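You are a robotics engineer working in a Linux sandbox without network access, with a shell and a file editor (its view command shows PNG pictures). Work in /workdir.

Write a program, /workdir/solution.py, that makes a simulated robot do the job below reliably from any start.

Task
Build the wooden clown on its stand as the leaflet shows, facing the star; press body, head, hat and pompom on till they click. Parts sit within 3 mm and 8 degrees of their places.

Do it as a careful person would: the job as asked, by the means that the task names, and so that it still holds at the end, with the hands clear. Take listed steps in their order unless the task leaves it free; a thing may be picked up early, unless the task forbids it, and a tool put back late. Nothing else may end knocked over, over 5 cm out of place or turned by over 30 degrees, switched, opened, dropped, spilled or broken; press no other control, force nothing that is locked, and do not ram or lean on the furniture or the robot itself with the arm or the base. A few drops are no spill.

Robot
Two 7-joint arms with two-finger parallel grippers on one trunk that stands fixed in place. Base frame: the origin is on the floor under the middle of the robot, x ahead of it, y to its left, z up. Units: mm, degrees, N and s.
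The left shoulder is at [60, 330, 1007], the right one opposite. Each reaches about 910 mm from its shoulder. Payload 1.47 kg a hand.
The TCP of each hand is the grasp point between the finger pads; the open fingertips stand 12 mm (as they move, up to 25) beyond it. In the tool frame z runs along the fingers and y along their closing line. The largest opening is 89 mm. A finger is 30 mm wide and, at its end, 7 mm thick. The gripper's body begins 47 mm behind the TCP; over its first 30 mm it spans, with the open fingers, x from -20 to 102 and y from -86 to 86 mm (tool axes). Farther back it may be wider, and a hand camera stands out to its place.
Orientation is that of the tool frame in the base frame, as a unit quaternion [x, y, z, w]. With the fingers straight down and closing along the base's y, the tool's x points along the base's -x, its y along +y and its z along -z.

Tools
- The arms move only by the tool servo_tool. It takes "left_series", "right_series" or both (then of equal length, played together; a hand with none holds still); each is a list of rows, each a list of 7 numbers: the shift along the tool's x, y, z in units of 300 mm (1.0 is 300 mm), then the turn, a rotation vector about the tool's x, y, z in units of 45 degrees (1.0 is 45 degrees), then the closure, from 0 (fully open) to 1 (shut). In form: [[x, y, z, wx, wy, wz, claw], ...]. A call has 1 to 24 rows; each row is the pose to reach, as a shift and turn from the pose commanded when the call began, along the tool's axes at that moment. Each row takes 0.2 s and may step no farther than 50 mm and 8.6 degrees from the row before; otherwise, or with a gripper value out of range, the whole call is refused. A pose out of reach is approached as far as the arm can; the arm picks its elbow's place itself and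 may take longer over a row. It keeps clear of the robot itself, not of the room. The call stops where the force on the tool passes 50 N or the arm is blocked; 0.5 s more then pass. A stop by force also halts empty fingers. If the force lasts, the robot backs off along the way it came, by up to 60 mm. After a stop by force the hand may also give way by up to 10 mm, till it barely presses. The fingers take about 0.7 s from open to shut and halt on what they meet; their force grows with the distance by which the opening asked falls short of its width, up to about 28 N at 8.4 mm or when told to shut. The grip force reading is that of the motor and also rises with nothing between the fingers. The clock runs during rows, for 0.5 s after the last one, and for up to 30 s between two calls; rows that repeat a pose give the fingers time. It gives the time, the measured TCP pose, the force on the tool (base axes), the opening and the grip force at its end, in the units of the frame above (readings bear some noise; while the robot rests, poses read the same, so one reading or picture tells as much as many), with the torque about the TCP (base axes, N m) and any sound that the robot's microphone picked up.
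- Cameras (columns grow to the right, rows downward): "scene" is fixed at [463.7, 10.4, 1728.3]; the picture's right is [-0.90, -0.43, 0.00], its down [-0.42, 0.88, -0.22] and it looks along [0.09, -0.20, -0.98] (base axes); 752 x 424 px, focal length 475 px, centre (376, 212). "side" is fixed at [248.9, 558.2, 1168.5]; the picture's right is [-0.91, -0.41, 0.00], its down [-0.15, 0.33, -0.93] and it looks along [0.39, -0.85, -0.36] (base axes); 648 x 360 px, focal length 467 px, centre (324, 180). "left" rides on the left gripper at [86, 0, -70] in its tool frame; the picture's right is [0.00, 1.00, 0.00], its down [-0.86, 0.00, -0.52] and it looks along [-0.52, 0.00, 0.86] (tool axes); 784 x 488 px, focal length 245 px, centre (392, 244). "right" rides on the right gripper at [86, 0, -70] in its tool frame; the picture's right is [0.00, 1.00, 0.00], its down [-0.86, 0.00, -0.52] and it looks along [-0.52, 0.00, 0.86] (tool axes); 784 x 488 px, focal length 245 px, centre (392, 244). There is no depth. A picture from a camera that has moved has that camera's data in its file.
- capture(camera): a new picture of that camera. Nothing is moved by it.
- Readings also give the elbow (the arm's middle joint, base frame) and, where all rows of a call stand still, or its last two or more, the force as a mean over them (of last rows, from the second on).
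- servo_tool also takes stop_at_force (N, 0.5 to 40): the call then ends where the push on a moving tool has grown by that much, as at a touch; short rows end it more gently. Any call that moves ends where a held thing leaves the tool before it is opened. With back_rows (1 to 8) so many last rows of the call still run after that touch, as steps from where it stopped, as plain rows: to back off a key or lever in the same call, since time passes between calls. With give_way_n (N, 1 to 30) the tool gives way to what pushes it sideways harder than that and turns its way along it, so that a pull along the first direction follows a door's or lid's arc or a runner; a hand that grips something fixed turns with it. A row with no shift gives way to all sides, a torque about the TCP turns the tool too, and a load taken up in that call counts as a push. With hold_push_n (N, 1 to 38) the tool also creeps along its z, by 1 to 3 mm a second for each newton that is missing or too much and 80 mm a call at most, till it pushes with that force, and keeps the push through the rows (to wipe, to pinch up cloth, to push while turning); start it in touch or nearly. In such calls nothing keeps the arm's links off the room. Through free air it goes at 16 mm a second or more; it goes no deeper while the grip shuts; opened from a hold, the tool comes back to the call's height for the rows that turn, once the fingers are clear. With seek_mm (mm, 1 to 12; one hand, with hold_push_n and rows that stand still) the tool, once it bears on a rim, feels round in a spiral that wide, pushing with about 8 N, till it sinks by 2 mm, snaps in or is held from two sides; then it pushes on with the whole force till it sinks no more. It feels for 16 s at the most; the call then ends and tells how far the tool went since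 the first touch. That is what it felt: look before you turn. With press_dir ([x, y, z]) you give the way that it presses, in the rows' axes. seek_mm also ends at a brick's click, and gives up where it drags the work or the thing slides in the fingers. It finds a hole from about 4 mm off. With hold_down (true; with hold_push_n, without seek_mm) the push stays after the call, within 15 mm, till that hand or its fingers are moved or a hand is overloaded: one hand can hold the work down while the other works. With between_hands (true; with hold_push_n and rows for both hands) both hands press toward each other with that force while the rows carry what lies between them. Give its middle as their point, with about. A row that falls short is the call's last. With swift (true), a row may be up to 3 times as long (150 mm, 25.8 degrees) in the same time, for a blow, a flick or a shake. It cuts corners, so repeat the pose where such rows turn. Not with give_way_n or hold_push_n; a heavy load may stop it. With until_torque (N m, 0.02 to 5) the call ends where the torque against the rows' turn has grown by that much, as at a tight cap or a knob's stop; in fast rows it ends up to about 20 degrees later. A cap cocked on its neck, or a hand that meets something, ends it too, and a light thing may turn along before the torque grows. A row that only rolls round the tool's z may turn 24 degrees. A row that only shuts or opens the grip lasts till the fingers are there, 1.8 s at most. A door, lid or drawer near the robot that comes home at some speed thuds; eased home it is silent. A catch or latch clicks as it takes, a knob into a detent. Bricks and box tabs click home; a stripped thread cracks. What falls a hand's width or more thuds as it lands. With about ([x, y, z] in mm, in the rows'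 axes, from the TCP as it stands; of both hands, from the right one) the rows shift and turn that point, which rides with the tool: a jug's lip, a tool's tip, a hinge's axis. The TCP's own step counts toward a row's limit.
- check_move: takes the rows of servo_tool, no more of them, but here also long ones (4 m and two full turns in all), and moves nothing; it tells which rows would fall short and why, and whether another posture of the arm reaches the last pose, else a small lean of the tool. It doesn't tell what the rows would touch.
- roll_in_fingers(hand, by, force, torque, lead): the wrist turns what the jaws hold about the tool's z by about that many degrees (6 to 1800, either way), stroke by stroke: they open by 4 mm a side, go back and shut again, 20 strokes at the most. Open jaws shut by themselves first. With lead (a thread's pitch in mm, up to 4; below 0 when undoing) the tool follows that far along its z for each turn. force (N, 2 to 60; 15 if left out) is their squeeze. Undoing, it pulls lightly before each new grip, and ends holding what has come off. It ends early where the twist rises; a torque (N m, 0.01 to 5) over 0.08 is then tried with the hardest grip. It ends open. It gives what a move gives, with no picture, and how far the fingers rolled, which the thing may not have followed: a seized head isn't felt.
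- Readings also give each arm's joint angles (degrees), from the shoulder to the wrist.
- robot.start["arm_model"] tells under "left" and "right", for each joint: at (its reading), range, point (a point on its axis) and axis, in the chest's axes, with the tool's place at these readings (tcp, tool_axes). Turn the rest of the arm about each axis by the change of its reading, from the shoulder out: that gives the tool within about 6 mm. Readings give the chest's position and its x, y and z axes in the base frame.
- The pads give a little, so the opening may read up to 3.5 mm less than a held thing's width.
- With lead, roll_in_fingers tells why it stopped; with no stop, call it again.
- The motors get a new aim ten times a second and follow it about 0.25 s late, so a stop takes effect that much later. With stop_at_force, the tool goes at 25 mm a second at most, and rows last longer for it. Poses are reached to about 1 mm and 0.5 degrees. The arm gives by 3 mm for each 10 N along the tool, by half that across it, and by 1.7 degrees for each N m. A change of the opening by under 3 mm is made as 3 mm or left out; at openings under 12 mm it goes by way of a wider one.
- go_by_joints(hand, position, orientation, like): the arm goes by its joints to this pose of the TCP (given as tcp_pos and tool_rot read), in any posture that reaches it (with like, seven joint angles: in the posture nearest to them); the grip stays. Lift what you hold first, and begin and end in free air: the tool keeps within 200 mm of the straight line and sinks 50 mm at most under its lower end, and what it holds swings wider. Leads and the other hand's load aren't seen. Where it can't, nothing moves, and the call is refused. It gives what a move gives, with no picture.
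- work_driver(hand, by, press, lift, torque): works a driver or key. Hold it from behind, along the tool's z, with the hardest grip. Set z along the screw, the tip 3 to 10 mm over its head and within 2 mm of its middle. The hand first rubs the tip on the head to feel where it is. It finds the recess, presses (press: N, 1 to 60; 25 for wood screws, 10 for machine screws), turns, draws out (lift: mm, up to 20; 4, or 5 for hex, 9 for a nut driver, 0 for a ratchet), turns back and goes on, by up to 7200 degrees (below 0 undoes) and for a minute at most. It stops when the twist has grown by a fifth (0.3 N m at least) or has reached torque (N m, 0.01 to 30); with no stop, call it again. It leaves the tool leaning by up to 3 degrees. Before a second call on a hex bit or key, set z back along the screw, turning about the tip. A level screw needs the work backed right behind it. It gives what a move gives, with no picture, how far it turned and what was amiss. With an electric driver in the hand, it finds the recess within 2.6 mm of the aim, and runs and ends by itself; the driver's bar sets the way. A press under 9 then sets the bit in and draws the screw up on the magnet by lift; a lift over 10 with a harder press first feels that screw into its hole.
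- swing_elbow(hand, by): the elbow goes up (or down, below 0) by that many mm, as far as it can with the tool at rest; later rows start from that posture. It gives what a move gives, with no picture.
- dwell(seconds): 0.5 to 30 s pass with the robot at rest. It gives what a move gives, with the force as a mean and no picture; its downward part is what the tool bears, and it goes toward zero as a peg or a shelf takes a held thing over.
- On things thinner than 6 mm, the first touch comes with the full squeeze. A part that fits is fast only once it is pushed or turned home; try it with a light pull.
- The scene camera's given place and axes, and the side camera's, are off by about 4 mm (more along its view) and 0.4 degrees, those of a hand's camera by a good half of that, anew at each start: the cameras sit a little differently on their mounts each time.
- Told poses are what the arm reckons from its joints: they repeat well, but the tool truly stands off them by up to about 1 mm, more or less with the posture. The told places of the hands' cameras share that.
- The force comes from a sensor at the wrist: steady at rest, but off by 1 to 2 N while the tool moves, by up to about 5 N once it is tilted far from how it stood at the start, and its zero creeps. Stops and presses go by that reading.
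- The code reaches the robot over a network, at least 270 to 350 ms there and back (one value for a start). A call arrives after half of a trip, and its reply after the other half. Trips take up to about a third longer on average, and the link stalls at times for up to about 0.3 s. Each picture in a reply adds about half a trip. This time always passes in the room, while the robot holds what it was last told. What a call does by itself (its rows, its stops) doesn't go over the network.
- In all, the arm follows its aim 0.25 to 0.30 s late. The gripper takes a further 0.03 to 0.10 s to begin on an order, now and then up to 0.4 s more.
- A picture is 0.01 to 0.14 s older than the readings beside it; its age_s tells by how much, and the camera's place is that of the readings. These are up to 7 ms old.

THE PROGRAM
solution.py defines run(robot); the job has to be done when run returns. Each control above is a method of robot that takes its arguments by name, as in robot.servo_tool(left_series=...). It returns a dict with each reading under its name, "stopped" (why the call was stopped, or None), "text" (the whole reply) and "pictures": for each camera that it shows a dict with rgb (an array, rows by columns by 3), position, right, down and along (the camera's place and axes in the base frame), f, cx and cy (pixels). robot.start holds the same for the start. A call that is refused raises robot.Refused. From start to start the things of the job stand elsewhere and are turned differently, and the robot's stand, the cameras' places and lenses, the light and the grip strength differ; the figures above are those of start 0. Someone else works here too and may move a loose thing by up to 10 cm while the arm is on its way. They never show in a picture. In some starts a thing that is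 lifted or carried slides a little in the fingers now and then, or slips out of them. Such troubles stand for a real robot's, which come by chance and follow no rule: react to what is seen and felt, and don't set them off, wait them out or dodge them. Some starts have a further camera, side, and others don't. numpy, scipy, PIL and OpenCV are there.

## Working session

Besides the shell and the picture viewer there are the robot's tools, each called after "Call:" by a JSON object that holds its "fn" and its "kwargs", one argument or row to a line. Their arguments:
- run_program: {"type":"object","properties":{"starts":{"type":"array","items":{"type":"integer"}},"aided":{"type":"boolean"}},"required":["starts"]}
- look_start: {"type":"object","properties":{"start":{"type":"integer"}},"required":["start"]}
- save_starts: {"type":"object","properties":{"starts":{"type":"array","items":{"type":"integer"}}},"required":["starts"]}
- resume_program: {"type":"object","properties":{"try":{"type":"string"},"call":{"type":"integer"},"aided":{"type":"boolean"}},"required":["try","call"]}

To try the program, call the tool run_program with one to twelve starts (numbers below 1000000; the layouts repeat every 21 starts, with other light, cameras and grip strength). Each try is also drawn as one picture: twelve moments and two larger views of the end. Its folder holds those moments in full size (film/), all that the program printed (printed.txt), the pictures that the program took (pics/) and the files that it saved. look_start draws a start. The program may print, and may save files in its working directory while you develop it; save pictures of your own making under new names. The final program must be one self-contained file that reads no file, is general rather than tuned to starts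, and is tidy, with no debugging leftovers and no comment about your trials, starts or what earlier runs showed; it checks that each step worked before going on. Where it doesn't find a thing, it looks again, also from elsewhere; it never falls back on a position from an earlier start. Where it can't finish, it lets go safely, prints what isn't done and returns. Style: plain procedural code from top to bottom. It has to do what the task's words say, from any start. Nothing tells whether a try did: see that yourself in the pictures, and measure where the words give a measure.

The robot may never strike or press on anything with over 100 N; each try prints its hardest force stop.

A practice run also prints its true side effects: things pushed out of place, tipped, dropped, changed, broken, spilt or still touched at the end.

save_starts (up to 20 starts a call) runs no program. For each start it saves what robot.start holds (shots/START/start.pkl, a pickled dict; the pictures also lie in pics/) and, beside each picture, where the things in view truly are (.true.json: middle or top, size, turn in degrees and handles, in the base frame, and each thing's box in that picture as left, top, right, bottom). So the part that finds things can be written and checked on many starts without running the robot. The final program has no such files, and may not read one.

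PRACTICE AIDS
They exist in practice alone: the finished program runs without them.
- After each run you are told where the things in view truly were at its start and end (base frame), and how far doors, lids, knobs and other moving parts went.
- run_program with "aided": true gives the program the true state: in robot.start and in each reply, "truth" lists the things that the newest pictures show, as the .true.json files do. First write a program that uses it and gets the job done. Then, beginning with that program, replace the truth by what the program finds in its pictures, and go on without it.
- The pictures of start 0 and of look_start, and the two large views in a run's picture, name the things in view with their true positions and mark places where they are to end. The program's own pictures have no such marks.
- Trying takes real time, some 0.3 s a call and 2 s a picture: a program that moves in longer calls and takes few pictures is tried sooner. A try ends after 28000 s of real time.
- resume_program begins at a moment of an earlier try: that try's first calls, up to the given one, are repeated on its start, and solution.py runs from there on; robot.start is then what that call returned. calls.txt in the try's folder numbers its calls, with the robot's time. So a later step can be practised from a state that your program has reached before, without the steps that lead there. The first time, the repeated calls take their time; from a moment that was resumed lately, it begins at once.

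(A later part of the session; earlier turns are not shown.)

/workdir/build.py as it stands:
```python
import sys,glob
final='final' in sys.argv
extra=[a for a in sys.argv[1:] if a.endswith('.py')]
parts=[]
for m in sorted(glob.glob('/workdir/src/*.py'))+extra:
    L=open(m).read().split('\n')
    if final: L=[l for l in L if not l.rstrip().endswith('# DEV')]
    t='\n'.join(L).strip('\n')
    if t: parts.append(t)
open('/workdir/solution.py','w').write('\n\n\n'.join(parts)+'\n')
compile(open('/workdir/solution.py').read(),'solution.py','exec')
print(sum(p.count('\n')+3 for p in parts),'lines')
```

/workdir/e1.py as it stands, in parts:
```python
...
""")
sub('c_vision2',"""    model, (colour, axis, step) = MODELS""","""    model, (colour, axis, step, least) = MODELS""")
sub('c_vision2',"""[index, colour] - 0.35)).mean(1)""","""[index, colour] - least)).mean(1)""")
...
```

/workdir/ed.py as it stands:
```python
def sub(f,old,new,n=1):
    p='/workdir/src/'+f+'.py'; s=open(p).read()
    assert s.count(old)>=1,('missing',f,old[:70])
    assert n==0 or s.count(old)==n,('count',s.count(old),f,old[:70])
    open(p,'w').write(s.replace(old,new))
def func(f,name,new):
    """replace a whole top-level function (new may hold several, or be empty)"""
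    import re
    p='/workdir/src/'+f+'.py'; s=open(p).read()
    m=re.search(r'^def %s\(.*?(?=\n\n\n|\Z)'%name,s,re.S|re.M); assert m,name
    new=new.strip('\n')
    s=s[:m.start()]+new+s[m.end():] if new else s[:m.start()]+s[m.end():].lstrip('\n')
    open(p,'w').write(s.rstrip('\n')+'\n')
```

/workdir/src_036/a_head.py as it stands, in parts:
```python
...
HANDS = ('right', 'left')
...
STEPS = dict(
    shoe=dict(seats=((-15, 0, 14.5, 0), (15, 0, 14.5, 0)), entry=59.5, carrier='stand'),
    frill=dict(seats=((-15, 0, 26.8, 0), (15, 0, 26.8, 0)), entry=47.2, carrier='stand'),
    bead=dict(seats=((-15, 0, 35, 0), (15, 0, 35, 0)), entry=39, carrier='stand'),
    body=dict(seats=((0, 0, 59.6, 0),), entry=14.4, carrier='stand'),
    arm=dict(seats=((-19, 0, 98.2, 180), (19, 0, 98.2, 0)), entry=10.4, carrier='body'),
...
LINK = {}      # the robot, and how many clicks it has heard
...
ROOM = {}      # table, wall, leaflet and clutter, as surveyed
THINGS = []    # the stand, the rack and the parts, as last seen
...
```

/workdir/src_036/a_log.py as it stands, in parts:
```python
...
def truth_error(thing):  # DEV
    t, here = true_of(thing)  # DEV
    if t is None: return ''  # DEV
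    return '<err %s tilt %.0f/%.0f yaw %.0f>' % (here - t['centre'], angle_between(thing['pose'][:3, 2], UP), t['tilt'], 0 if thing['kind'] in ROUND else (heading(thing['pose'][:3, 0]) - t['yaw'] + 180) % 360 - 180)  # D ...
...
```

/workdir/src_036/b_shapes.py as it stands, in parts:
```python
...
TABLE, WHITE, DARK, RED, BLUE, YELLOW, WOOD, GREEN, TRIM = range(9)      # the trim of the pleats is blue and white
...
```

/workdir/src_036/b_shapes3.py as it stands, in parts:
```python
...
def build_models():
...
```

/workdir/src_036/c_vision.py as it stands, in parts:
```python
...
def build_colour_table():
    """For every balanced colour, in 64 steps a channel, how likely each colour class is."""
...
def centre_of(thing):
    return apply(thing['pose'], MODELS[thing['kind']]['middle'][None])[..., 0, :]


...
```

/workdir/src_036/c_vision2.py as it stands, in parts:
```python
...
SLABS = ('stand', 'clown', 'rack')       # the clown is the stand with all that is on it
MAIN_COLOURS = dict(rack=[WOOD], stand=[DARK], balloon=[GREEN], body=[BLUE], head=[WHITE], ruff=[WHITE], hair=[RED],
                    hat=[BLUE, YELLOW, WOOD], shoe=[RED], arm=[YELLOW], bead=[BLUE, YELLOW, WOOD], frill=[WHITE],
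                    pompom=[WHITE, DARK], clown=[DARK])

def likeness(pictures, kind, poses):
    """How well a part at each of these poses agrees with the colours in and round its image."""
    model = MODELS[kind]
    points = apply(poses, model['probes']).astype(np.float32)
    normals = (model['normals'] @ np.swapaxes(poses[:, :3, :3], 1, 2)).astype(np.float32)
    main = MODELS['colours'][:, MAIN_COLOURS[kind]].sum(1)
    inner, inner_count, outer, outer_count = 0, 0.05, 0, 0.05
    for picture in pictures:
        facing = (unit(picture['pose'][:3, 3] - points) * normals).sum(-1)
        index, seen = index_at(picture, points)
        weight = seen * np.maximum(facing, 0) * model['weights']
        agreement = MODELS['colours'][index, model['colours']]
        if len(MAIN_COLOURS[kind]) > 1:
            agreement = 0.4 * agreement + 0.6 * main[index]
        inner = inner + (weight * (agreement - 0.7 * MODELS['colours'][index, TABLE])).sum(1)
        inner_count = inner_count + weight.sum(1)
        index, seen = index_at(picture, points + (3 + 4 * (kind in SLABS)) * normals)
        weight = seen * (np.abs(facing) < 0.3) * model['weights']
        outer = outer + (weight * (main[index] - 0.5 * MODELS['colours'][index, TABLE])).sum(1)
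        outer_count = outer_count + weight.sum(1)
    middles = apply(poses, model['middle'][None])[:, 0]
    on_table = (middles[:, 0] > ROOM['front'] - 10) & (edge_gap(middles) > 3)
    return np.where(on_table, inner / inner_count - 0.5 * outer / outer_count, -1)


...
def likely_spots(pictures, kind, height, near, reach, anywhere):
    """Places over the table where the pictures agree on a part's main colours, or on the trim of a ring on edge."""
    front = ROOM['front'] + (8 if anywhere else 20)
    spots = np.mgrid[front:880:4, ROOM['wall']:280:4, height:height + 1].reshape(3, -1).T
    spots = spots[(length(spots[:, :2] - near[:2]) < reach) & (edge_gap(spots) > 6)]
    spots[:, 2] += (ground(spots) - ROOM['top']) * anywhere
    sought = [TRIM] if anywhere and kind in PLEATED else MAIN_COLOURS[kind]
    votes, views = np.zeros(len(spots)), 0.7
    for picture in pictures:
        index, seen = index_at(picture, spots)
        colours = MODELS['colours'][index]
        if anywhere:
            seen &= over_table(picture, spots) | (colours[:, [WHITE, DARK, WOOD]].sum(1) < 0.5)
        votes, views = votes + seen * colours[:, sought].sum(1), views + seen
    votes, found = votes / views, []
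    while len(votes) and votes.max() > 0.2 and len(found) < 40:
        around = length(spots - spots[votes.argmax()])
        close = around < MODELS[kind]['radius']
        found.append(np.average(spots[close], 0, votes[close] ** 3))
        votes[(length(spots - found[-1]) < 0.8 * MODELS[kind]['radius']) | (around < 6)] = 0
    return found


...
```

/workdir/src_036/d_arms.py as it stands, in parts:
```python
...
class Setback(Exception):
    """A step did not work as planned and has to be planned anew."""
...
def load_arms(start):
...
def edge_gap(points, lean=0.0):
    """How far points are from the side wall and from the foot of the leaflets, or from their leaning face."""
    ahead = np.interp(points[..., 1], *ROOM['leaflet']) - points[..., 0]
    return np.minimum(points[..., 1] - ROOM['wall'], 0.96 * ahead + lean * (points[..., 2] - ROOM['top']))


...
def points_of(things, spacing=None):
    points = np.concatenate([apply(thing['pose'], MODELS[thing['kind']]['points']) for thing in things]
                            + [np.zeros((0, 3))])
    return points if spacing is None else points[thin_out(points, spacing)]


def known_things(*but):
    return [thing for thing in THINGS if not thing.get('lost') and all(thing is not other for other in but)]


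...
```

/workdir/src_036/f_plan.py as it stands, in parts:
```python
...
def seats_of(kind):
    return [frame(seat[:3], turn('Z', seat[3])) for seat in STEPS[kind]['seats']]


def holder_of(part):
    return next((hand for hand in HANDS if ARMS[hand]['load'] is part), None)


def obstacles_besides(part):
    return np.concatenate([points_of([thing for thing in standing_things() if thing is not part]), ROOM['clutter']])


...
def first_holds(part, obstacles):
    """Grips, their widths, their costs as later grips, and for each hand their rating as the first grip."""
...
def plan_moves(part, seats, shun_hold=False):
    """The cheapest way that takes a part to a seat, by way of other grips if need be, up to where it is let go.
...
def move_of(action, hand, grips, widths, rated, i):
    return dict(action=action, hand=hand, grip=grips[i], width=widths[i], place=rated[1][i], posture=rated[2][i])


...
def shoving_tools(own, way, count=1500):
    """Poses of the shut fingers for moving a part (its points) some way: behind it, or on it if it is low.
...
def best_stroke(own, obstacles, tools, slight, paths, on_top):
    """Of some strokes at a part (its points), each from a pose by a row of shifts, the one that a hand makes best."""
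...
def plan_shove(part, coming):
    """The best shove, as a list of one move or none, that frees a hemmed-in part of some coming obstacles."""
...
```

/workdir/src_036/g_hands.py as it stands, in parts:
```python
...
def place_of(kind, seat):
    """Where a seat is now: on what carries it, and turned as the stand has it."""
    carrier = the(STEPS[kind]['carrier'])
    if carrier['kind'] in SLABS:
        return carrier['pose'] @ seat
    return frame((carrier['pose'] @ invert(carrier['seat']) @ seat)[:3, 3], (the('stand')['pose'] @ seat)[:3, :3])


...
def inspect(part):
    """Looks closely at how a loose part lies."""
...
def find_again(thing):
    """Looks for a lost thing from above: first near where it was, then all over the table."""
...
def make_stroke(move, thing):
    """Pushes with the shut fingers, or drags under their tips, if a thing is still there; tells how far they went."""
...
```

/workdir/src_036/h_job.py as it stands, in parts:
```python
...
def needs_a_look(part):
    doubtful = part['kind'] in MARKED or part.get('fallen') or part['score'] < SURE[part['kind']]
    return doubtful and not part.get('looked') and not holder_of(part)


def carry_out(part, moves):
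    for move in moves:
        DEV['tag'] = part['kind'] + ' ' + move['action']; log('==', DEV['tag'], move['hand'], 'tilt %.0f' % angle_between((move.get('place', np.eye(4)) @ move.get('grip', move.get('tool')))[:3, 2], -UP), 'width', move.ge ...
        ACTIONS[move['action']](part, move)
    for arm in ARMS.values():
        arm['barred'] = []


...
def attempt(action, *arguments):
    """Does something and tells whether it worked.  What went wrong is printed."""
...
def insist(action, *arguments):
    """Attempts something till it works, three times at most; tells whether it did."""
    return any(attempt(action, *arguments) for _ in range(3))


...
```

View /tmp/a.png

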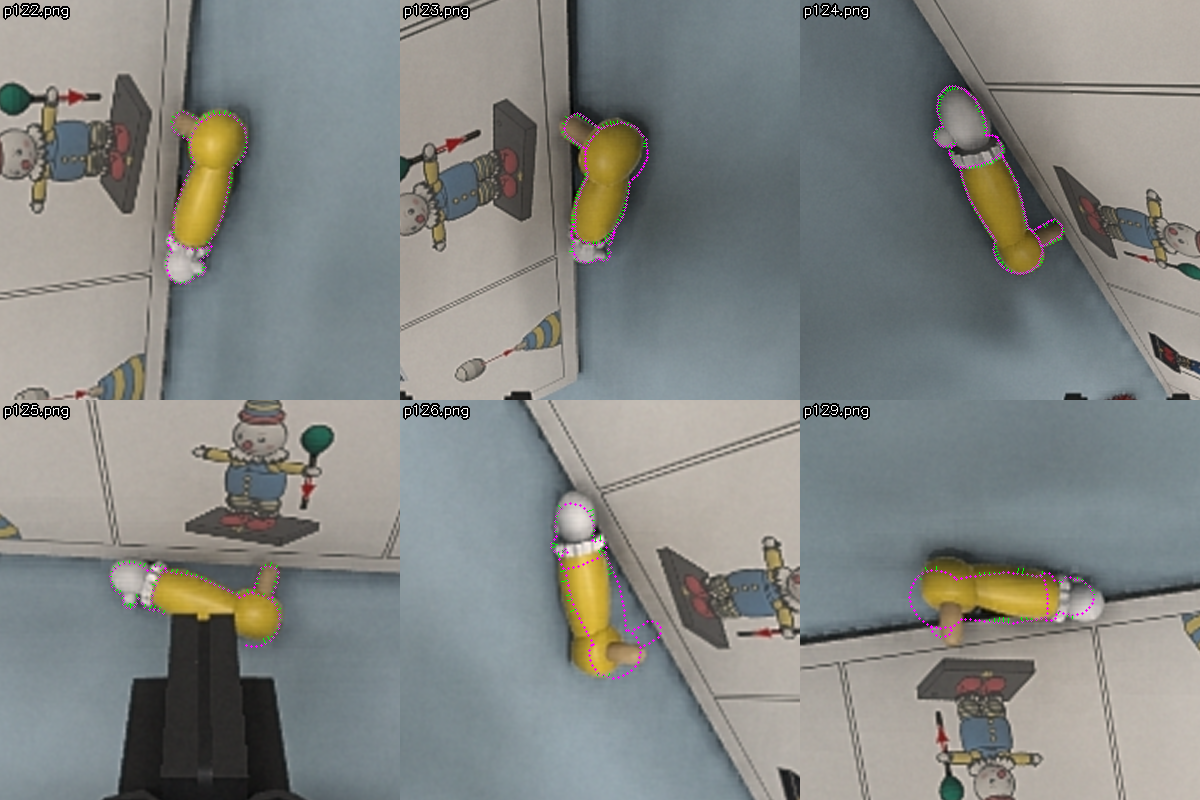

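```bash
cd /workdir && cat mkexp.py; cat x2.py; sed -n 480,560p src/g_hands.py
```

```text
"""mkexp.py body.py run:pic ... : builds solution.py = src + embedded states + body (which defines experiment())"""
import sys,pickle,base64,zlib,subprocess
states=[]
for a in sys.argv[2:]:
    run,p=a.split(':'); s=pickle.load(open(f'/workdir/runs/{run}/p{int(p):03d}.pkl','rb'))
    def plain(x):
        import numpy as np
        if isinstance(x,np.ndarray): return ('nd',x.tolist())
        if isinstance(x,dict): return {k:plain(v) for k,v in x.items()}
        if isinstance(x,(list,tuple)): return [plain(v) for v in x]
        if isinstance(x,np.generic): return x.item()
        return x
    st=pickle.load(open('/workdir/shots/%d/start.pkl'%(int(run.split('start')[1])%21%20),'rb'))
    s['start']={k:v for k,v in st.items() if k in('arm_model','chest position')}
    states.append(plain(s))
blob=base64.b64encode(zlib.compress(pickle.dumps(states,2))).decode()
open('/tmp/exp_tail.py','w').write('''
import base64, zlib
def unplain(x):
    if isinstance(x, tuple): return np.array(x[1])
    if isinstance(x, dict): return {k: unplain(v) for k, v in x.items()}
    if isinstance(x, list): return [unplain(v) for v in x]
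    return x
STATES = unplain(pickle.loads(zlib.decompress(base64.b64decode(%r))))
def run(robot):
    LINK['robot'] = robot
    build_models(); build_colour_table()
    now = robot.dwell(seconds=0.5)
    s = min(STATES, key=lambda s: abs(s['time'] - now['time']))
    load_arms(dict(now, **{'arm_model': robot.start.get('arm_model') or s['start']['arm_model'], 'chest position': now.get('chest position', s['start']['chest position'])}))
    ROOM.update(s['room'], clutter=np.zeros((0, 3))); THINGS[:] = s['things']
    for h in HANDS:
        ARMS[h].update({k: v for k, v in s['arms'][h].items() if v is not None and k in ('mount', 'table', 'grip')})
        ARMS[h].update(parked=inverse(h, PARKING[h])[0][0], load=None if s['loads'][h] is None else THINGS[s['loads'][h]], width=ARMS[h]['opening'], since=0, settled=ARMS[h].get('grip'))
        ARMS[h]['claw'] = 1.0 if ARMS[h]['load'] else 1 - ARMS[h]['opening'] / FULL_OPENING
        ARMS[h]['claw'] = float(np.clip(ARMS[h]['claw'], 0, 1))
    experiment()
'''%blob+open(sys.argv[1]).read())
subprocess.run(['./py','build.py','/tmp/exp_tail.py'])
def experiment():
    hand = 'right'; arm = ARMS[hand]
    arm['load'] = None
    snapshot('left')
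    set_opening(hand, 34)
    snapshot('left'); snapshot('right')
    glide(hand, [backed(arm['pose'], 8)], 10)
    snapshot('left'); snapshot('right')
    glide(hand, [backed(arm['pose'], 37)], 10)
    snapshot('left'); snapshot('right')
    arm['load'] = None
    set_opening(hand, max(arm['width'], arm['opening']) + PLAY)
    glide(hand, [backed(arm['pose'], BACK_OFF)], 10)


def put_away(hand, count=400):
    """Lays what a hand holds onto a free spot of the table, as low as it can lie while it is in the fingers."""
    arm = ARMS[hand]
    part = arm['load']
    if part is None:
        return
    park(OTHER[hand])
    feel_to(hand, shifted(arm['pose'], LIFT * UP), 8, 8)
    kind, spots = part['kind'], free_spots(part, 4) or [arm['pose'][:3, 3]]
    axes = aim(RNG.uniform(-90, 90, count), RNG.uniform(0, 55, count), RNG.uniform(0, 360, count))
    tools = set_on_table(kind, axes @ arm['grip'][:3, :3], np.resize(spots, (count, 3))) @ invert(arm['grip'])
    corners = np.concatenate([piece['corners'] for piece in hand_pieces(arm['width'])])
    tools = shifted(tools, np.maximum(0, ROOM['top'] + 4 - apply(tools, corners)[..., 2].min(1))[:, None] * UP)
    costs, postures = rate(hand, tools, np.full(count, arm['width']), obstacles_besides(part), LIFT)
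    costs += centre_of(dict(part, pose=tools @ arm['grip']))[:, 2] / 2
    goal = shifted(arm['pose'], (ROOM['top'] + 20 - arm['pose'][2, 3]) * UP)
    for i in np.argsort(costs)[:min(6, np.isfinite(costs).sum())]:
        try:
            go_to(hand, shifted(tools[i], LIFT * UP), postures[i])
        except NoWay:
            continue
        goal = shifted(tools[i], -2 * UP)
        break
    feel_to(hand, goal, 3)
    let_go(hand)
    part.update(lost=True, fallen=True, misses=0)


def empty_hands(but=None):
    for hand in HANDS:
        if ARMS[hand]['load'] is not but:
            put_away(hand)


def make_stroke(move, thing):
    """Pushes with the shut fingers, or drags under their tips, if a thing is still there; tells how far they went."""
    hand, path, former = move['hand'], move['path'], centre_of(thing)
    arm = ARMS[hand]
    park(OTHER[hand])
    go_to_open(hand, move['tool'], move['posture'], 0)
    check_presence(thing, snapshot(hand))
    tool = shifted(move['tool'], (centre_of(thing) - former) * [1, 1, 0])
    arrived = come_in(hand, tool)
    if arrived and move['on_top']:
        feel_to(hand, shifted(arm['pose'], -7 * UP), 3, 2)
        glide(hand, [arm['pose']] * 3 + [shifted(arm['pose'], path[-1])], 4, hold_push_n=7,
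              press_dir=(-arm['pose'][2, :3]).tolist())
    elif arrived:
        for goal in shifted(tool, path + (arm['pose'][2, 3] - tool[2, 3]) * UP):
            if feel_to(hand, goal) > 3:
                break
    clear = shifted(arm['pose'], 6 * UP if move['on_top'] else -3 * unit(path[-1] - path[-2]))
    went = (arm['pose'] - tool)[:3, 3] @ unit(path[-1])
    glide(hand, [clear, backed(clear, BACK_OFF)], 10)
    return went


def shove(part, move):
    """Pushes or drags a loose part along the table."""
    pushed = max(0, make_stroke(move, part) - 8) * unit(move['path'][-1])
    part.update(pose=shifted(part['pose'], pushed), lost=True, fallen=True, misses=0, shoves=part.get('shoves', 0) + 1)


def pick(part, move):
    hand, way = move['hand'], UP
    arm = ARMS[hand]
    take_hold(hand, part, reach_for(part, move), move['width'])
    if part['kind'] == 'balloon' and part['pose'][2, 2] > 0.9:      # its stick jams as it leans in the hole
        pivot, lean = apply(part['pose'], 7 * UP[None])[0], to_vector(swing_between(part['pose'][:3, 2], UP))
        feel_to(hand, frame(pivot, from_vector(min(4, length(lean)) * unit(lean))) @ shifted(arm['pose'], -pivot))
        way = part['pose'][:3, 2]
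    if feel_to(hand, shifted(arm['pose'], LIFT * way), 12, 8) > LIFT - 15:
        let_go(hand)
        part.update(misses=part.get('misses', 0) + 1, looked=False, fallen=True)
        raise Setback('the %s is stuck' % part['kind'])
    check_hold(hand, [snapshot(hand)])
```

```bash
cd /workdir && sed -n 60,298p src/c_vision.py
```

```text
    """The colours that a picture shows at these points, and whether it shows the points at all."""
    pixels, _ = project(picture, points)
    seen = within(picture, pixels)
    column, row = np.where(seen, pixels[..., 0], 0).astype(int), np.where(seen, pixels[..., 1], 0).astype(int)
    return picture['index'][row, column], seen & picture['clear'][row, column]


def table_colour(pictures):
    """The median colour of what lies low in front of the robot, which is mostly table."""
    x, y = np.meshgrid(np.arange(520, 820, 4.0), np.arange(-450, 200, 4.0))
    spots = np.stack([x.ravel(), y.ravel(), np.full(x.size, ROOM['top'])], 1)
    samples = []
    for picture in pictures:
        pixels = project(picture, spots)[0]
        pixels = pixels[within(picture, pixels)].astype(int)
        samples.append(cv2.blur(picture['raw'], (3, 3))[pixels[:, 1], pixels[:, 0]] + 1.0)
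    samples = np.concatenate(samples)
    return np.median(samples / samples[:, 1:2], 0) * np.median(samples[:, 1])


def develop(picture, table):
    """Balances a picture on the table's colour, and marks the pixels that the hands leave clear."""
    picture['rgb'] = picture['raw'] * (128 / table).astype(np.float32)
    picture['index'] = colour_index(cv2.GaussianBlur(picture['rgb'], (0, 0), 0.7))
    picture['clear'] = uncovered(picture, picture['hands'])


def uncovered(picture, bodies):
    """The pixels in which none of some bodies shows; bodies are (pieces, pose) pairs."""
    covered = np.zeros(picture['raw'].shape[:2], np.uint8)
    for pieces, pose in bodies:
        for piece in pieces:
            pixels, depth = project(picture, apply(pose, piece['corners']))
            if (depth > 5).all():
                cv2.fillConvexPoly(covered, cv2.convexHull(pixels.astype(np.int32)), 1)
    return cv2.dilate(covered, np.ones((3, 3))) == 0


# ---------------------------------------------------------------- fitting models to outlines

def first_hits(origin, directions, bodies):
    """For each ray the depth of the first piece met, and that piece."""
    depth, met = np.full(len(directions), np.inf), np.full(len(directions), None, object)
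    axis = unit(unit(directions).mean(0))
    cone = np.arccos(np.clip((unit(directions) @ axis).min(), -1, 1))
    for pieces, pose in bodies:
        start, way = (origin - pose[:3, 3]) @ pose[:3, :3], directions @ pose[:3, :3]
        offsets = np.array([piece['middle'] for piece in pieces]) - start
        ranges = length(offsets)
        spans = np.arcsin(np.minimum(1, np.array([piece['radius'] for piece in pieces]) / ranges))
        spans[spans > 1.57] = np.pi
        for i in np.flatnonzero(np.radians(angle_between(offsets, axis @ pose[:3, :3])) < cone + spans):
            near = np.flatnonzero(unit(way) @ offsets[i] >= np.cos(spans[i]) * ranges[i])
            planes = pieces[i]['planes']
            slope = way[near] @ planes[:, :3].T + 1e-12
            cross = -(planes[:, :3] @ start + planes[:, 3]) / slope
            enter = np.where(slope < 0, cross, -np.inf).max(1)
            hit = (enter < np.where(slope > 0, cross, np.inf).min(1)) & (enter > 5) & (enter < depth[near])
            depth[near[hit]], met[near[hit]] = enter[hit], pieces[i]
    return depth, met


def outline(picture, pieces, pose, others, spacing=2.0):
    """The visible stretches of a model's outline at which the colour changes."""
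    rows = []
    for piece in pieces:
        pixels, depth = project(picture, apply(pose, piece['corners']))
        if depth.min() < 20 or not piece['weight']:
            continue
        ring = cv2.convexHull(pixels.astype(np.float32), returnPoints=False)[:, 0]
        following = np.roll(ring, -1)
        sides = pixels[following] - pixels[ring]
        run = np.r_[0, np.cumsum(length(sides))]
        count = int(np.clip(run[-1] / spacing, 10, 90))
        marks = (np.arange(count) + 0.5) / count * run[-1]
        side = np.searchsorted(run, marks) - 1
        share = (marks - run[side]) / length(sides)[side]
        a, b = ring[side], following[side]
        share = share * depth[a] / (share * depth[a] + (1 - share) * depth[b])
        points = piece['corners'][a] + share[:, None] * (piece['corners'][b] - piece['corners'][a])
        rows.append((points, unit(sides[side])[:, ::-1] * [1, -1], np.full(count, piece, object)))
    if not rows:
        return None
    points, normals, owner = (np.concatenate(column) for column in zip(*rows))
    pixels, depth = project(picture, apply(pose, points))
    probes = np.concatenate([pixels - 0.5 * normals, pixels + 1.2 * normals])
    reach, met = first_hits(picture['pose'][:3, 3], rays(picture, probes), [(pieces, pose)] + others)
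    count = len(points)
    good = within(picture, pixels, 4)
    for i in np.flatnonzero(good):
        beyond = met[count + i]
        hidden = reach[count + i] < depth[i] - 4
        alike = beyond is not None and set(beyond['colours']) & set(owner[i]['colours'])
        good[i] = met[i] is owner[i] and not hidden and not alike
    if good.sum() < 3:
        return None
    colours = np.zeros((good.sum(), TRIM + 1), np.float32)
    for i, piece in enumerate(owner[good]):
        colours[i, list(piece['colours'])] = 1
    rough = np.array([piece['rough'] for piece in owner[good]])
    return dict(points=points[good], normals=normals[good], pixels=pixels[good], colours=colours, pose=pose,
                fuzzy=rough > 0.5, coarse=np.hypot(1, rough * picture['f'] / depth[good]),
                weights=np.array([piece['weight'] for piece in owner[good]]))


def find_edges(picture, line, reach):
    """For each point of an outline: how many coarse pixels out the picture's edge lies, and how well it fits."""
    steps = np.arange(-reach - 3, reach + 3.1, 0.5)
    outward = line['normals'] * line['coarse'][:, None]
    profile = 0
    for side in (-0.8, 0, 0.8):
        spots = (line['pixels'] + side * outward[:, ::-1] * [1, -1] - 0.5)[:, None] + outward[:, None] * steps[:, None]
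        profile = profile + cv2.remap(picture['rgb'], spots.astype(np.float32), None, cv2.INTER_LINEAR,
                                      borderMode=cv2.BORDER_REPLICATE) / 3
    own = (MODELS['colours'][colour_index(profile)] * line['colours'][:, None]).sum(2)
    middle = np.arange(6, len(steps) - 6)
    drop = sum(own[:, middle - k] - own[:, middle + k] for k in (2, 3, 4, 5)) / 4
    drop[(line['colours'].sum(1) != 1) & ~line['fuzzy']] = 0.7
    profile[line['fuzzy']] = 25 * own[line['fuzzy'], :, None]
    slope = length(profile[:, 4:] + profile[:, 3:-1] - profile[:, 1:-3] - profile[:, :-4]) / 3
    before, peak, after = (slope[:, middle - 2 + k] for k in (-1, 0, 1))
    fitness = (peak >= before) * (peak > after) * peak / (peak + 12) * (0.1 + np.clip(drop, 0, 0.9))
    best = (fitness * np.exp(-0.5 * (steps[middle] / reach) ** 2)).argmax(1)
    pick = np.arange(len(best)), best
    fraction = 0.5 * (before[pick] - after[pick]) / np.minimum(before[pick] - 2 * peak[pick] + after[pick], -1e-6)
    return steps[middle][best] + 0.5 * np.clip(fraction, -1, 1), fitness[pick]


def bodies_in(picture, things):
    return picture['hands'] + [(MODELS[thing['kind']]['pieces'], thing['pose']) for thing in things]


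def finger_outline(picture):
    """The straight edges that a camera sees of its own open fingers."""
    shares = np.linspace(0, 1, 10)[:, None]
    points = np.concatenate([start + shares * (end - start) for start, end in FINGER_EDGES])
    ways = np.repeat(unit(FINGER_EDGES[:, 1] - FINGER_EDGES[:, 0]), len(shares), 0)
    points, ways = np.r_[points, points * [1, -1, 1]], np.r_[ways, ways * [-1, 1, -1]]
    tool = picture['told'] @ invert(CAMERA_MOUNT)
    pixels = project(picture, apply(tool, points))[0]
    normals = unit(project(picture, apply(tool, points + ways))[0] - pixels)[:, ::-1] * [1, -1]
    return dict(points=points, normals=normals, pixels=pixels, weights=np.full(len(points), 0.5),
                colours=np.eye(TRIM + 1)[[DARK] * len(points)], pose=tool,
                fuzzy=np.zeros(len(points), bool), coarse=np.ones(len(points)))


def edge_slopes(picture, line):
    """An outline's points in the base frame, and how far each moves outward in the picture per mm."""
    points = apply(line['pose'], line['points'])
    flat = (line['pixels'] - picture['centre']) / picture['f']
    local = np.c_[line['normals'], -(line['normals'] * flat).sum(1)]
    scale = picture['f'] / project(picture, points)[1] / line['coarse']
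    return points, local @ picture['pose'][:3, :3].T * scale[:, None]


def fit(pictures, things, leeways, around=(), reaches=(6, 4, 3, 2, 2), anchor=None, calibrate=False):
    """Moves the things' poses until their outlines lie on the edges in the pictures.

    A leeway is (axes, shifts, turns): how far a thing may well be from where it is thought to be,
    along and about those axes.  Each picture may have been taken a little off its told place; the
    poses come out as the anchor hand reckons them.  When calibrating, the cameras' mounts are
    fitted too.  Each thing gets 'shown', how many points of its outline are in view, and
    'support', the share of them that was found.
    """
    first = [thing['pose'].copy() for thing in things]
    slip_at, mount_at = 6 * len(things), 6 * len(things) + 3 * len(pictures)
    size = mount_at + 12
    prior = np.zeros((size, size))
    for t, (axes, shifts, turns) in enumerate(leeways):
        prior[6 * t:, 6 * t:][:3, :3] = axes / np.square(shifts) @ axes.T
        prior[6 * t:, 6 * t:][3:6, 3:6] = axes / np.square(turns) @ axes.T
    shared = np.array([[a['hand'] == b['hand'] != anchor for a in pictures] for b in pictures]) * ARM_DOUBT ** 2
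    shared = shared + np.eye(len(pictures)) * PLACE_DOUBT ** 2
    prior[slip_at:mount_at, slip_at:mount_at] = np.kron(np.linalg.inv(shared), np.eye(3))
    prior[mount_at:, mount_at:] = np.diag(np.tile(MOUNT_DOUBT, 2) ** -2)
    slips = np.zeros((len(pictures), 3))
    for reach in reaches:
        blocks = []
        for p, picture in enumerate(pictures):
            picture['pose'] = picture['told'] @ ARMS[picture['hand']]['mount']
            for t, thing in list(enumerate(things)) + [(-1, None)] * calibrate:
                view = picture if thing is None else dict(picture, pose=shifted(picture['pose'], slips[p]))
                if thing is None:
                    line = finger_outline(view)
                else:
                    others = bodies_in(view, [other for other in [*things, *around] if other is not thing])
                    line = outline(view, MODELS[thing['kind']]['pieces'], thing['pose'], others)
                if line is None:
                    continue
                points, push = edge_slopes(view, line)
                slopes = np.zeros((len(points), size))
                if thing is not None:
                    slopes[:, 6 * t:][:, :6] = np.c_[push, np.radians(np.cross(points - centre_of(thing), push))]
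                    slopes[:, slip_at + 3 * p:][:, :3] = -push
                if calibrate:
                    axes, lever = view['pose'][:3, :3], points - view['pose'][:3, 3]
                    slopes[:, mount_at + 6 * HANDS.index(view['hand']):][:, :6] = -np.c_[
                        push @ axes, np.radians(np.cross(lever, push) @ axes)]
                blocks.append((slopes, *find_edges(view, line, reach), line['weights'], np.full(len(points), t)))
                if 'record' in DEV: DEV['record'].append((reach, view, thing, line, push, blocks[-1]))  # DEV
        if not blocks:
            for thing in things:
                thing.update(support=0.0, shown=0)
            return
        slopes, offset, fitness, weights, owner = (np.concatenate(column) for column in zip(*blocks))
        drift = [np.r_[centre_of(thing) - centre_of(dict(thing, pose=start)),
                       to_vector(thing['pose'][:3, :3] @ start[:3, :3].T)] for thing, start in zip(things, first)]
        mounts = [np.r_[ARMS[hand]['mount'][:3, 3], to_vector(ARMS[hand]['mount'][:3, :3])] for hand in HANDS]
        drift = np.concatenate(drift + [slips.ravel()] + mounts)
        step = np.zeros(size)
        for _ in range(4):
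            trust = weights * fitness / (1 + ((offset - slopes @ step) / (0.3 * reach)) ** 2)
            weighted = slopes.T * trust
            step = np.linalg.solve(weighted @ slopes + prior, weighted @ offset - prior @ drift)
        if 'record' in DEV: DEV['system'] = (weighted @ slopes + prior, prior @ drift, trust)  # DEV
        slips += step[slip_at:mount_at].reshape(-1, 3)
        for hand, change in zip(HANDS, step[mount_at:].reshape(2, 6) * calibrate):
            ARMS[hand]['mount'] = ARMS[hand]['mount'] @ frame(change[:3], from_vector(change[3:]))
        found = np.minimum(fitness / 0.3, 1) * (np.abs(offset - slopes @ step) < 1.3)
        spread = np.linalg.inv(weighted @ slopes + prior)  # DEV
        DEV['slips'], DEV['mount_spread'], DEV['rms'] = slips, np.sqrt(np.diag(spread))[mount_at:], np.sqrt((trust * (offset - slopes @ step) ** 2).sum() / trust.sum())  # DEV
        for t, thing in enumerate(things):
            thing['pose'] = nudged(thing['kind'], thing['pose'], step[6 * t:6 * t + 6])
            thing['shown'] = (owner == t).sum()
            thing['support'] = found[owner == t].sum() / (thing['shown'] + 5)
            thing['spread'] = np.sqrt(np.diag(spread)[6 * t:6 * t + 6])  # DEV
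    for picture in pictures:
        picture['pose'] = picture['told'] @ ARMS[picture['hand']]['mount']


def centre_of(thing):
    return apply(thing['pose'], MODELS[thing['kind']]['middle'][None])[..., 0, :]


def nudged(kind, poses, steps):
    """Poses shifted by steps[..., :3] and turned about the part's middle by steps[..., 3:]."""
    middle = MODELS[kind]['middle']
    rotation = from_vector(steps[..., 3:]) @ poses[..., :3, :3]
    return frame(poses[..., :3, :3] @ middle + poses[..., :3, 3] + steps[..., :3] - rotation @ middle, rotation)
```

```bash
cd /workdir && cat > e.py <<'EOF'
from ed import *
sub('c_vision2', """    on_table = (middles[:, 0] > ROOM['front'] - 10) & (edge_gap(middles) > 3)
""", """    on_table = (middles[:, 0] > ROOM['front'] - 10) & (edge_gap(middles) > 3 - tucked(kind))
""")
sub('c_vision2', """def likeness(pictures""", '''def tucked(kind):
    """How much farther back a part is sought that may lie under a leaflet's foot and still show against it."""
    return 0 if kind in SLABS or WHITE in MAIN_COLOURS[kind] else 8


def likeness(pictures''')
sub('c_vision2', "(edge_gap(spots) > 6)]", "(edge_gap(spots) > 6 - tucked(kind) * anywhere)]")
EOF
./py e.py; cat > x3.py <<'EOF'
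def run(robot):
    LINK['robot'] = robot
    build_models()
    build_colour_table()
    load_arms(robot.start)
    insist(survey, robot.start)
    part = min([t for t in known_things() if t['kind'] in STEPS and t['kind'] != 'balloon'], key=lambda t: edge_gap(centre_of(t)))
    inspect(part)
    way = np.array([1.0, 0, 0]); own = points_of([part])
    stroke = edge_gap(centre_of(part)) - 2
    log('== victim', part['kind'], centre_of(part), 'stroke', stroke)
    tools, behind, slight = shoving_tools(own, way, 4000)
    slight[behind == 0] = np.inf
    paths = np.outer(stroke + behind, (0.25, 0.5, 0.75, 1))[..., None] * way
    move = best_stroke(own, obstacles_besides(part), tools, slight, paths, behind == 0)
    log('== stroke', move['cost'], move['path'][-1])
    make_stroke(move, part)
    part.update(misses=1, looked=False, fallen=True)
    log('== now recover')
    for i in range(14):
        if holder_of(part) or part.get('searches', 0) > 2:
            break
        def step():
            for thing in THINGS:
                if thing.get('lost'):
                    return find_again(thing)
            if needs_a_look(part):
                return inspect(part)
            moves = plan_moves(part, [place_of('stand' if 0 else 'frill', seats_of('frill')[0])], False) if 0 else []
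            grips, widths, slight, picks = first_holds(part, obstacles_besides(part))
            hand = min(HANDS, key=lambda hand: picks[hand][0].min())
            log('== pick cost', picks[hand][0].min(), truth_error(part), centre_of(part))
            if np.isfinite(picks[hand][0].min()) and part.get('misses', 0) < 4:
                moves = [move_of('pick', hand, grips, widths, picks[hand], picks[hand][0].argmin())]
            else:
                moves = plan_shove(part, obstacles_besides(part))
            if not moves:
                raise Setback('no hand gets at it')
            carry_out(part, moves)
        if not attempt(step):
            part['setbacks'] = part.get('setbacks', 0) + 1
    print('held by', holder_of(part))
    for hand in HANDS:
        insist(put_away, hand)
EOF
./py build.py x3.py
```

```text
3139 lines
```

Call:
{"fn": "run_program", "kwargs": {
  "starts": [15,57,19,14],
  "aided": true
}}

```text
start 15: the program ran to its end; ended at 345 s after 171 calls; force stops 0; side effects: none; picture: runs/039_start15/film.png
truly, at the start (base frame, mm): doll stand middle [677.0, -88.0, 777.0], turned 83.0 degrees; clown shoe middle [634.0, 41.0, 747.0], turned 145.0 degrees; ankle frill middle [530.0, -19.0, 744.0], turned -177.0 degrees; striped leg bead middle [587.0, -159.0, 752.0], turned -102.0 degrees; clown arm middle [651.0, 171.0, 752.0], turned -83.0 degrees; clown shoe middle [651.0, -345.0, 747.0], turned -179.0 degrees; ankle frill middle [557.0, 195.0, 744.0], turned -168.0 degrees; striped leg bead middle [508.0, 53.0, 752.0], turned -98.0 degrees; clown arm middle [849.0, 10.0, 747.0], turned 72.0 degrees; neck ruff middle [764.0, -244.0, 744.0], turned 33.0 degrees; yarn hair ring middle [808.0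, -164.0, 744.0], turned 0.0 degrees; wooden balloon middle [725.0, 117.0, 801.0], turned -90.0 degrees; clown body middle [811.0, -344.0, 759.0], turned -93.0 degrees; clown head middle [664.0, -209.0, 756.0], turned 107.0 degrees; clown hat middle [564.0, -273.0, 756.0], turned 72.0 degrees; pompom middle [729.0, 66.0, 748.0], turned 66.0 degrees
truly, at the end (base frame, mm): doll stand middle [677.0, -88.0, 777.0], turned 83.0 degrees; clown shoe middle [634.0, 41.0, 747.0], turned 145.0 degrees; ankle frill middle [530.0, -19.0, 744.0], turned -177.0 degrees; striped leg bead middle [587.0, -159.0, 752.0], turned -102.0 degrees; clown arm middle [651.0, 171.0, 752.0], turned -83.0 degrees; clown shoe middle [651.0, -345.0, 747.0], turned -179.0 degrees; ankle frill middle [557.0, 195.0, 744.0], turned -168.0 degrees; striped leg bead middle [508.0, 53.0, 752.0], turned -98.0 degrees; clown arm middle [566.0, -87.0, 752.0], turned 50.0 degrees; neck ruff middle [764.0, -244.0, 744.0], turned 33.0 degrees; yarn hair ring middle [808.0, -164.0, 744.0], turned 0.0 degrees; wooden balloon middle [725.0, 117.0, 801.0], turned -90.0 degrees; clown body middle [811.0, -344.0, 759.0], turned -93.0 degrees; clown head middle [664.0, -209.0, 756.0], turned 107.0 degrees; clown hat middle [564.0, -273.0, 756.0], turned 72.0 degrees; pompom middle [729.0, 66.0, 748.0], turned 66.0 degrees
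held by left

start 57: the program ran to its end; ended at 299 s after 150 calls; force stops 0; side effects: none; picture: runs/039_start57/film.png
truly, at the start (base frame, mm): doll stand middle [677.0, -88.0, 777.0], turned 83.0 degrees; clown shoe middle [634.0, 41.0, 747.0], turned 145.0 degrees; ankle frill middle [530.0, -19.0, 744.0], turned -177.0 degrees; striped leg bead middle [587.0, -159.0, 752.0], turned -102.0 degrees; clown arm middle [651.0, 171.0, 752.0], turned -83.0 degrees; clown shoe middle [651.0, -345.0, 747.0], turned -179.0 degrees; ankle frill middle [557.0, 195.0, 744.0], turned -168.0 degrees; striped leg bead middle [508.0, 53.0, 752.0], turned -98.0 degrees; clown arm middle [849.0, 10.0, 747.0], turned 72.0 degrees; neck ruff middle [764.0, -244.0, 744.0], turned 33.0 degrees; yarn hair ring middle [808.0, -164.0, 744.0], turned 0.0 degrees; wooden balloon middle [725.0, 117.0, 801.0], turned -90.0 degrees; clown body middle [811.0, -344.0, 759.0], turned -93.0 degrees; clown head middle [664.0, -209.0, 756.0], turned 107.0 degrees; clown hat middle [564.0, -273.0, 756.0], turned 72.0 degrees; pompom middle [729.0, 66.0, 748.0], turned 66.0 degrees
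truly, at the end (base frame, mm): doll stand middle [677.0, -88.0, 777.0], turned 83.0 degrees; clown shoe middle [634.0, 41.0, 747.0], turned 145.0 degrees; ankle frill middle [530.0, -19.0, 744.0], turned -177.0 degrees; striped leg bead middle [587.0, -159.0, 752.0], turned -102.0 degrees; clown arm middle [651.0, 171.0, 752.0], turned -83.0 degrees; clown shoe middle [651.0, -345.0, 747.0], turned -179.0 degrees; ankle frill middle [557.0, 195.0, 744.0], turned -168.0 degrees; striped leg bead middle [508.0, 53.0, 752.0], turned -98.0 degrees; clown arm middle [857.0, 7.0, 752.0], turned 88.0 degrees; neck ruff middle [764.0, -244.0, 744.0], turned 33.0 degrees; yarn hair ring middle [808.0, -164.0, 744.0], turned 0.0 degrees; wooden balloon middle [725.0, 117.0, 801.0], turned -90.0 degrees; clown body middle [811.0, -344.0, 759.0], turned -93.0 degrees; clown head middle [664.0, -209.0, 756.0], turned 107.0 degrees; clown hat middle [564.0, -273.0, 756.0], turned 72.0 degrees; pompom middle [729.0, 66.0, 748.0], turned 66.0 degrees
no hand gets at it
no hand gets at it
no hand gets at it
no hand gets at it
no hand gets at it
no hand gets at it
no hand gets at it
no hand gets at it
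no hand gets at it
no hand gets at it
held by None

start 19: the program crashed; ended at 168 s after 83 calls; force stops 0; side effects: none; picture: runs/039_start19/film.png
truly, at the start (base frame, mm): doll stand middle [756.0, 7.0, 777.0], turned 45.0 degrees; clown shoe middle [667.0, -113.0, 747.0], turned -119.0 degrees; ankle frill middle [645.0, -61.0, 744.0], turned -110.0 degrees; striped leg bead middle [603.0, -11.0, 752.0], turned -124.0 degrees; clown arm middle [844.0, 162.0, 751.0], turned 102.0 degrees; clown shoe middle [631.0, -176.0, 747.0], turned -101.0 degrees; ankle frill middle [532.0, 47.0, 744.0], turned -51.0 degrees; striped leg bead middle [567.0, 181.0, 752.0], turned 113.0 degrees; clown arm middle [524.0, -235.0, 745.0], turned -51.0 degrees; neck ruff middle [585.0, -78.0, 744.0], turned 92.0 degrees; yarn hair ring middle [742.0, -211.0, 744.0], turned -34.0 degrees; wooden balloon middle [725.0, 117.0, 801.0], turned -90.0 degrees; clown body middle [688.0, -367.0, 759.0], turned 127.0 degrees; clown head middle [644.0, -238.0, 756.0], turned 52.0 degrees; clown hat middle [740.0, -140.0, 756.0], turned 129.0 degrees; pompom middle [551.0, -13.0, 748.0], turned -109.0 degrees
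truly, at the end (base frame, mm): doll stand middle [756.0, 7.0, 777.0], turned 45.0 degrees; clown shoe middle [667.0, -113.0, 747.0], turned -119.0 degrees; ankle frill middle [645.0, -61.0, 744.0], turned -110.0 degrees; striped leg bead middle [603.0, -11.0, 752.0], turned -124.0 degrees; clown arm middle [844.0, 162.0, 751.0], turned 102.0 degrees; clown shoe middle [631.0, -176.0, 747.0], turned -101.0 degrees; ankle frill middle [532.0, 47.0, 744.0], turned -51.0 degrees; striped leg bead middle [567.0, 181.0, 752.0], turned 113.0 degrees; clown arm middle [524.0, -235.0, 745.0], turned -51.0 degrees; neck ruff middle [585.0, -78.0, 744.0], turned 92.0 degrees; yarn hair ring middle [742.0, -211.0, 744.0], turned -34.0 degrees; wooden balloon middle [725.0, 117.0, 801.0], turned -90.0 degrees; clown body middle [688.0, -367.0, 759.0], turned 127.0 degrees; clown head middle [644.0, -238.0, 756.0], turned 52.0 degrees; clown hat middle [740.0, -140.0, 756.0], turned 129.0 degrees; pompom middle [551.0, -13.0, 748.0], turned -109.0 degrees
Traceback (most recent call last):
  File "solution.py", line 3110, in run
    make_stroke(move, part)
    ~~~~~~~~~~~^^^^^^^^^^^^
  File "solution.py", line 2626, in make_stroke
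    go_to_open(hand, move['tool'], move['posture'], 0)
    ~~~~~~~~~~^^^^^^^^^^^^^^^^^^^^^^^^^^^^^^^^^^^^^^^^
  File "solution.py", line 2546, in go_to_open
    go_to(hand, backed(tool, BACK_OFF), posture)
    ~~~~~^^^^^^^^^^^^^^^^^^^^^^^^^^^^^^^^^^^^^^^
  File "solution.py", line 2486, in go_to
    raise Setback('the %s arm does not reach' % hand)
<run_path>.Setback: the right arm does not reach

start 14: the program ran to its end; ended at 235 s after 121 calls; force stops 0; side effects: none; picture: runs/039_start14/film.png
truly, at the start (base frame, mm): doll stand middle [683.0, -47.0, 777.0], turned -1.0 degrees; clown shoe middle [800.0, -13.0, 747.0], turned 53.0 degrees; ankle frill middle [566.0, 57.0, 744.0], turned 85.0 degrees; striped leg bead middle [542.0, 210.0, 752.0], turned -62.0 degrees; clown arm middle [582.0, 113.0, 757.0], turned 100.0 degrees; clown shoe middle [520.0, 74.0, 747.0], turned -171.0 degrees; ankle frill middle [562.0, -62.0, 744.0], turned -31.0 degrees; striped leg bead middle [569.0, 3.0, 752.0], turned 166.0 degrees; clown arm middle [663.0, 160.0, 752.0], turned -10.0 degrees; neck ruff middle [750.0, -272.0, 744.0], turned 125.0 degrees; yarn hair ring middle [733.0, -183.0, 744.0], turned 23.0 degrees; wooden balloon middle [725.0, 117.0, 801.0], turned -90.0 degrees; clown body middle [615.0, -153.0, 759.0], turned 114.0 degrees; clown head middle [812.0, 101.0, 756.0], turned 47.0 degrees; clown hat middle [692.0, -346.0, 756.0], turned 130.0 degrees; pompom middle [826.0, -118.0, 748.0], turned 77.0 degrees
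truly, at the end (base frame, mm): doll stand middle [683.0, -47.0, 777.0], turned -1.0 degrees; clown shoe middle [800.0, -13.0, 747.0], turned 53.0 degrees; ankle frill middle [566.0, 57.0, 744.0], turned 85.0 degrees; striped leg bead middle [542.0, 210.0, 752.0], turned -62.0 degrees; clown arm middle [582.0, 113.0, 757.0], turned 100.0 degrees; clown shoe middle [520.0, 74.0, 747.0], turned -171.0 degrees; ankle frill middle [562.0, -62.0, 744.0], turned -31.0 degrees; striped leg bead middle [569.0, 3.0, 752.0], turned 166.0 degrees; clown arm middle [663.0, 160.0, 752.0], turned -10.0 degrees; neck ruff middle [750.0, -272.0, 744.0], turned 125.0 degrees; yarn hair ring middle [733.0, -183.0, 744.0], turned 23.0 degrees; wooden balloon middle [725.0, 117.0, 801.0], turned -90.0 degrees; clown body middle [615.0, -153.0, 759.0], turned 114.0 degrees; clown head middle [812.0, 101.0, 756.0], turned 47.0 degrees; clown hat middle [692.0, -346.0, 756.0], turned 130.0 degrees; pompom middle [553.0, -246.0, 748.0], turned 119.0 degrees
held by right
```

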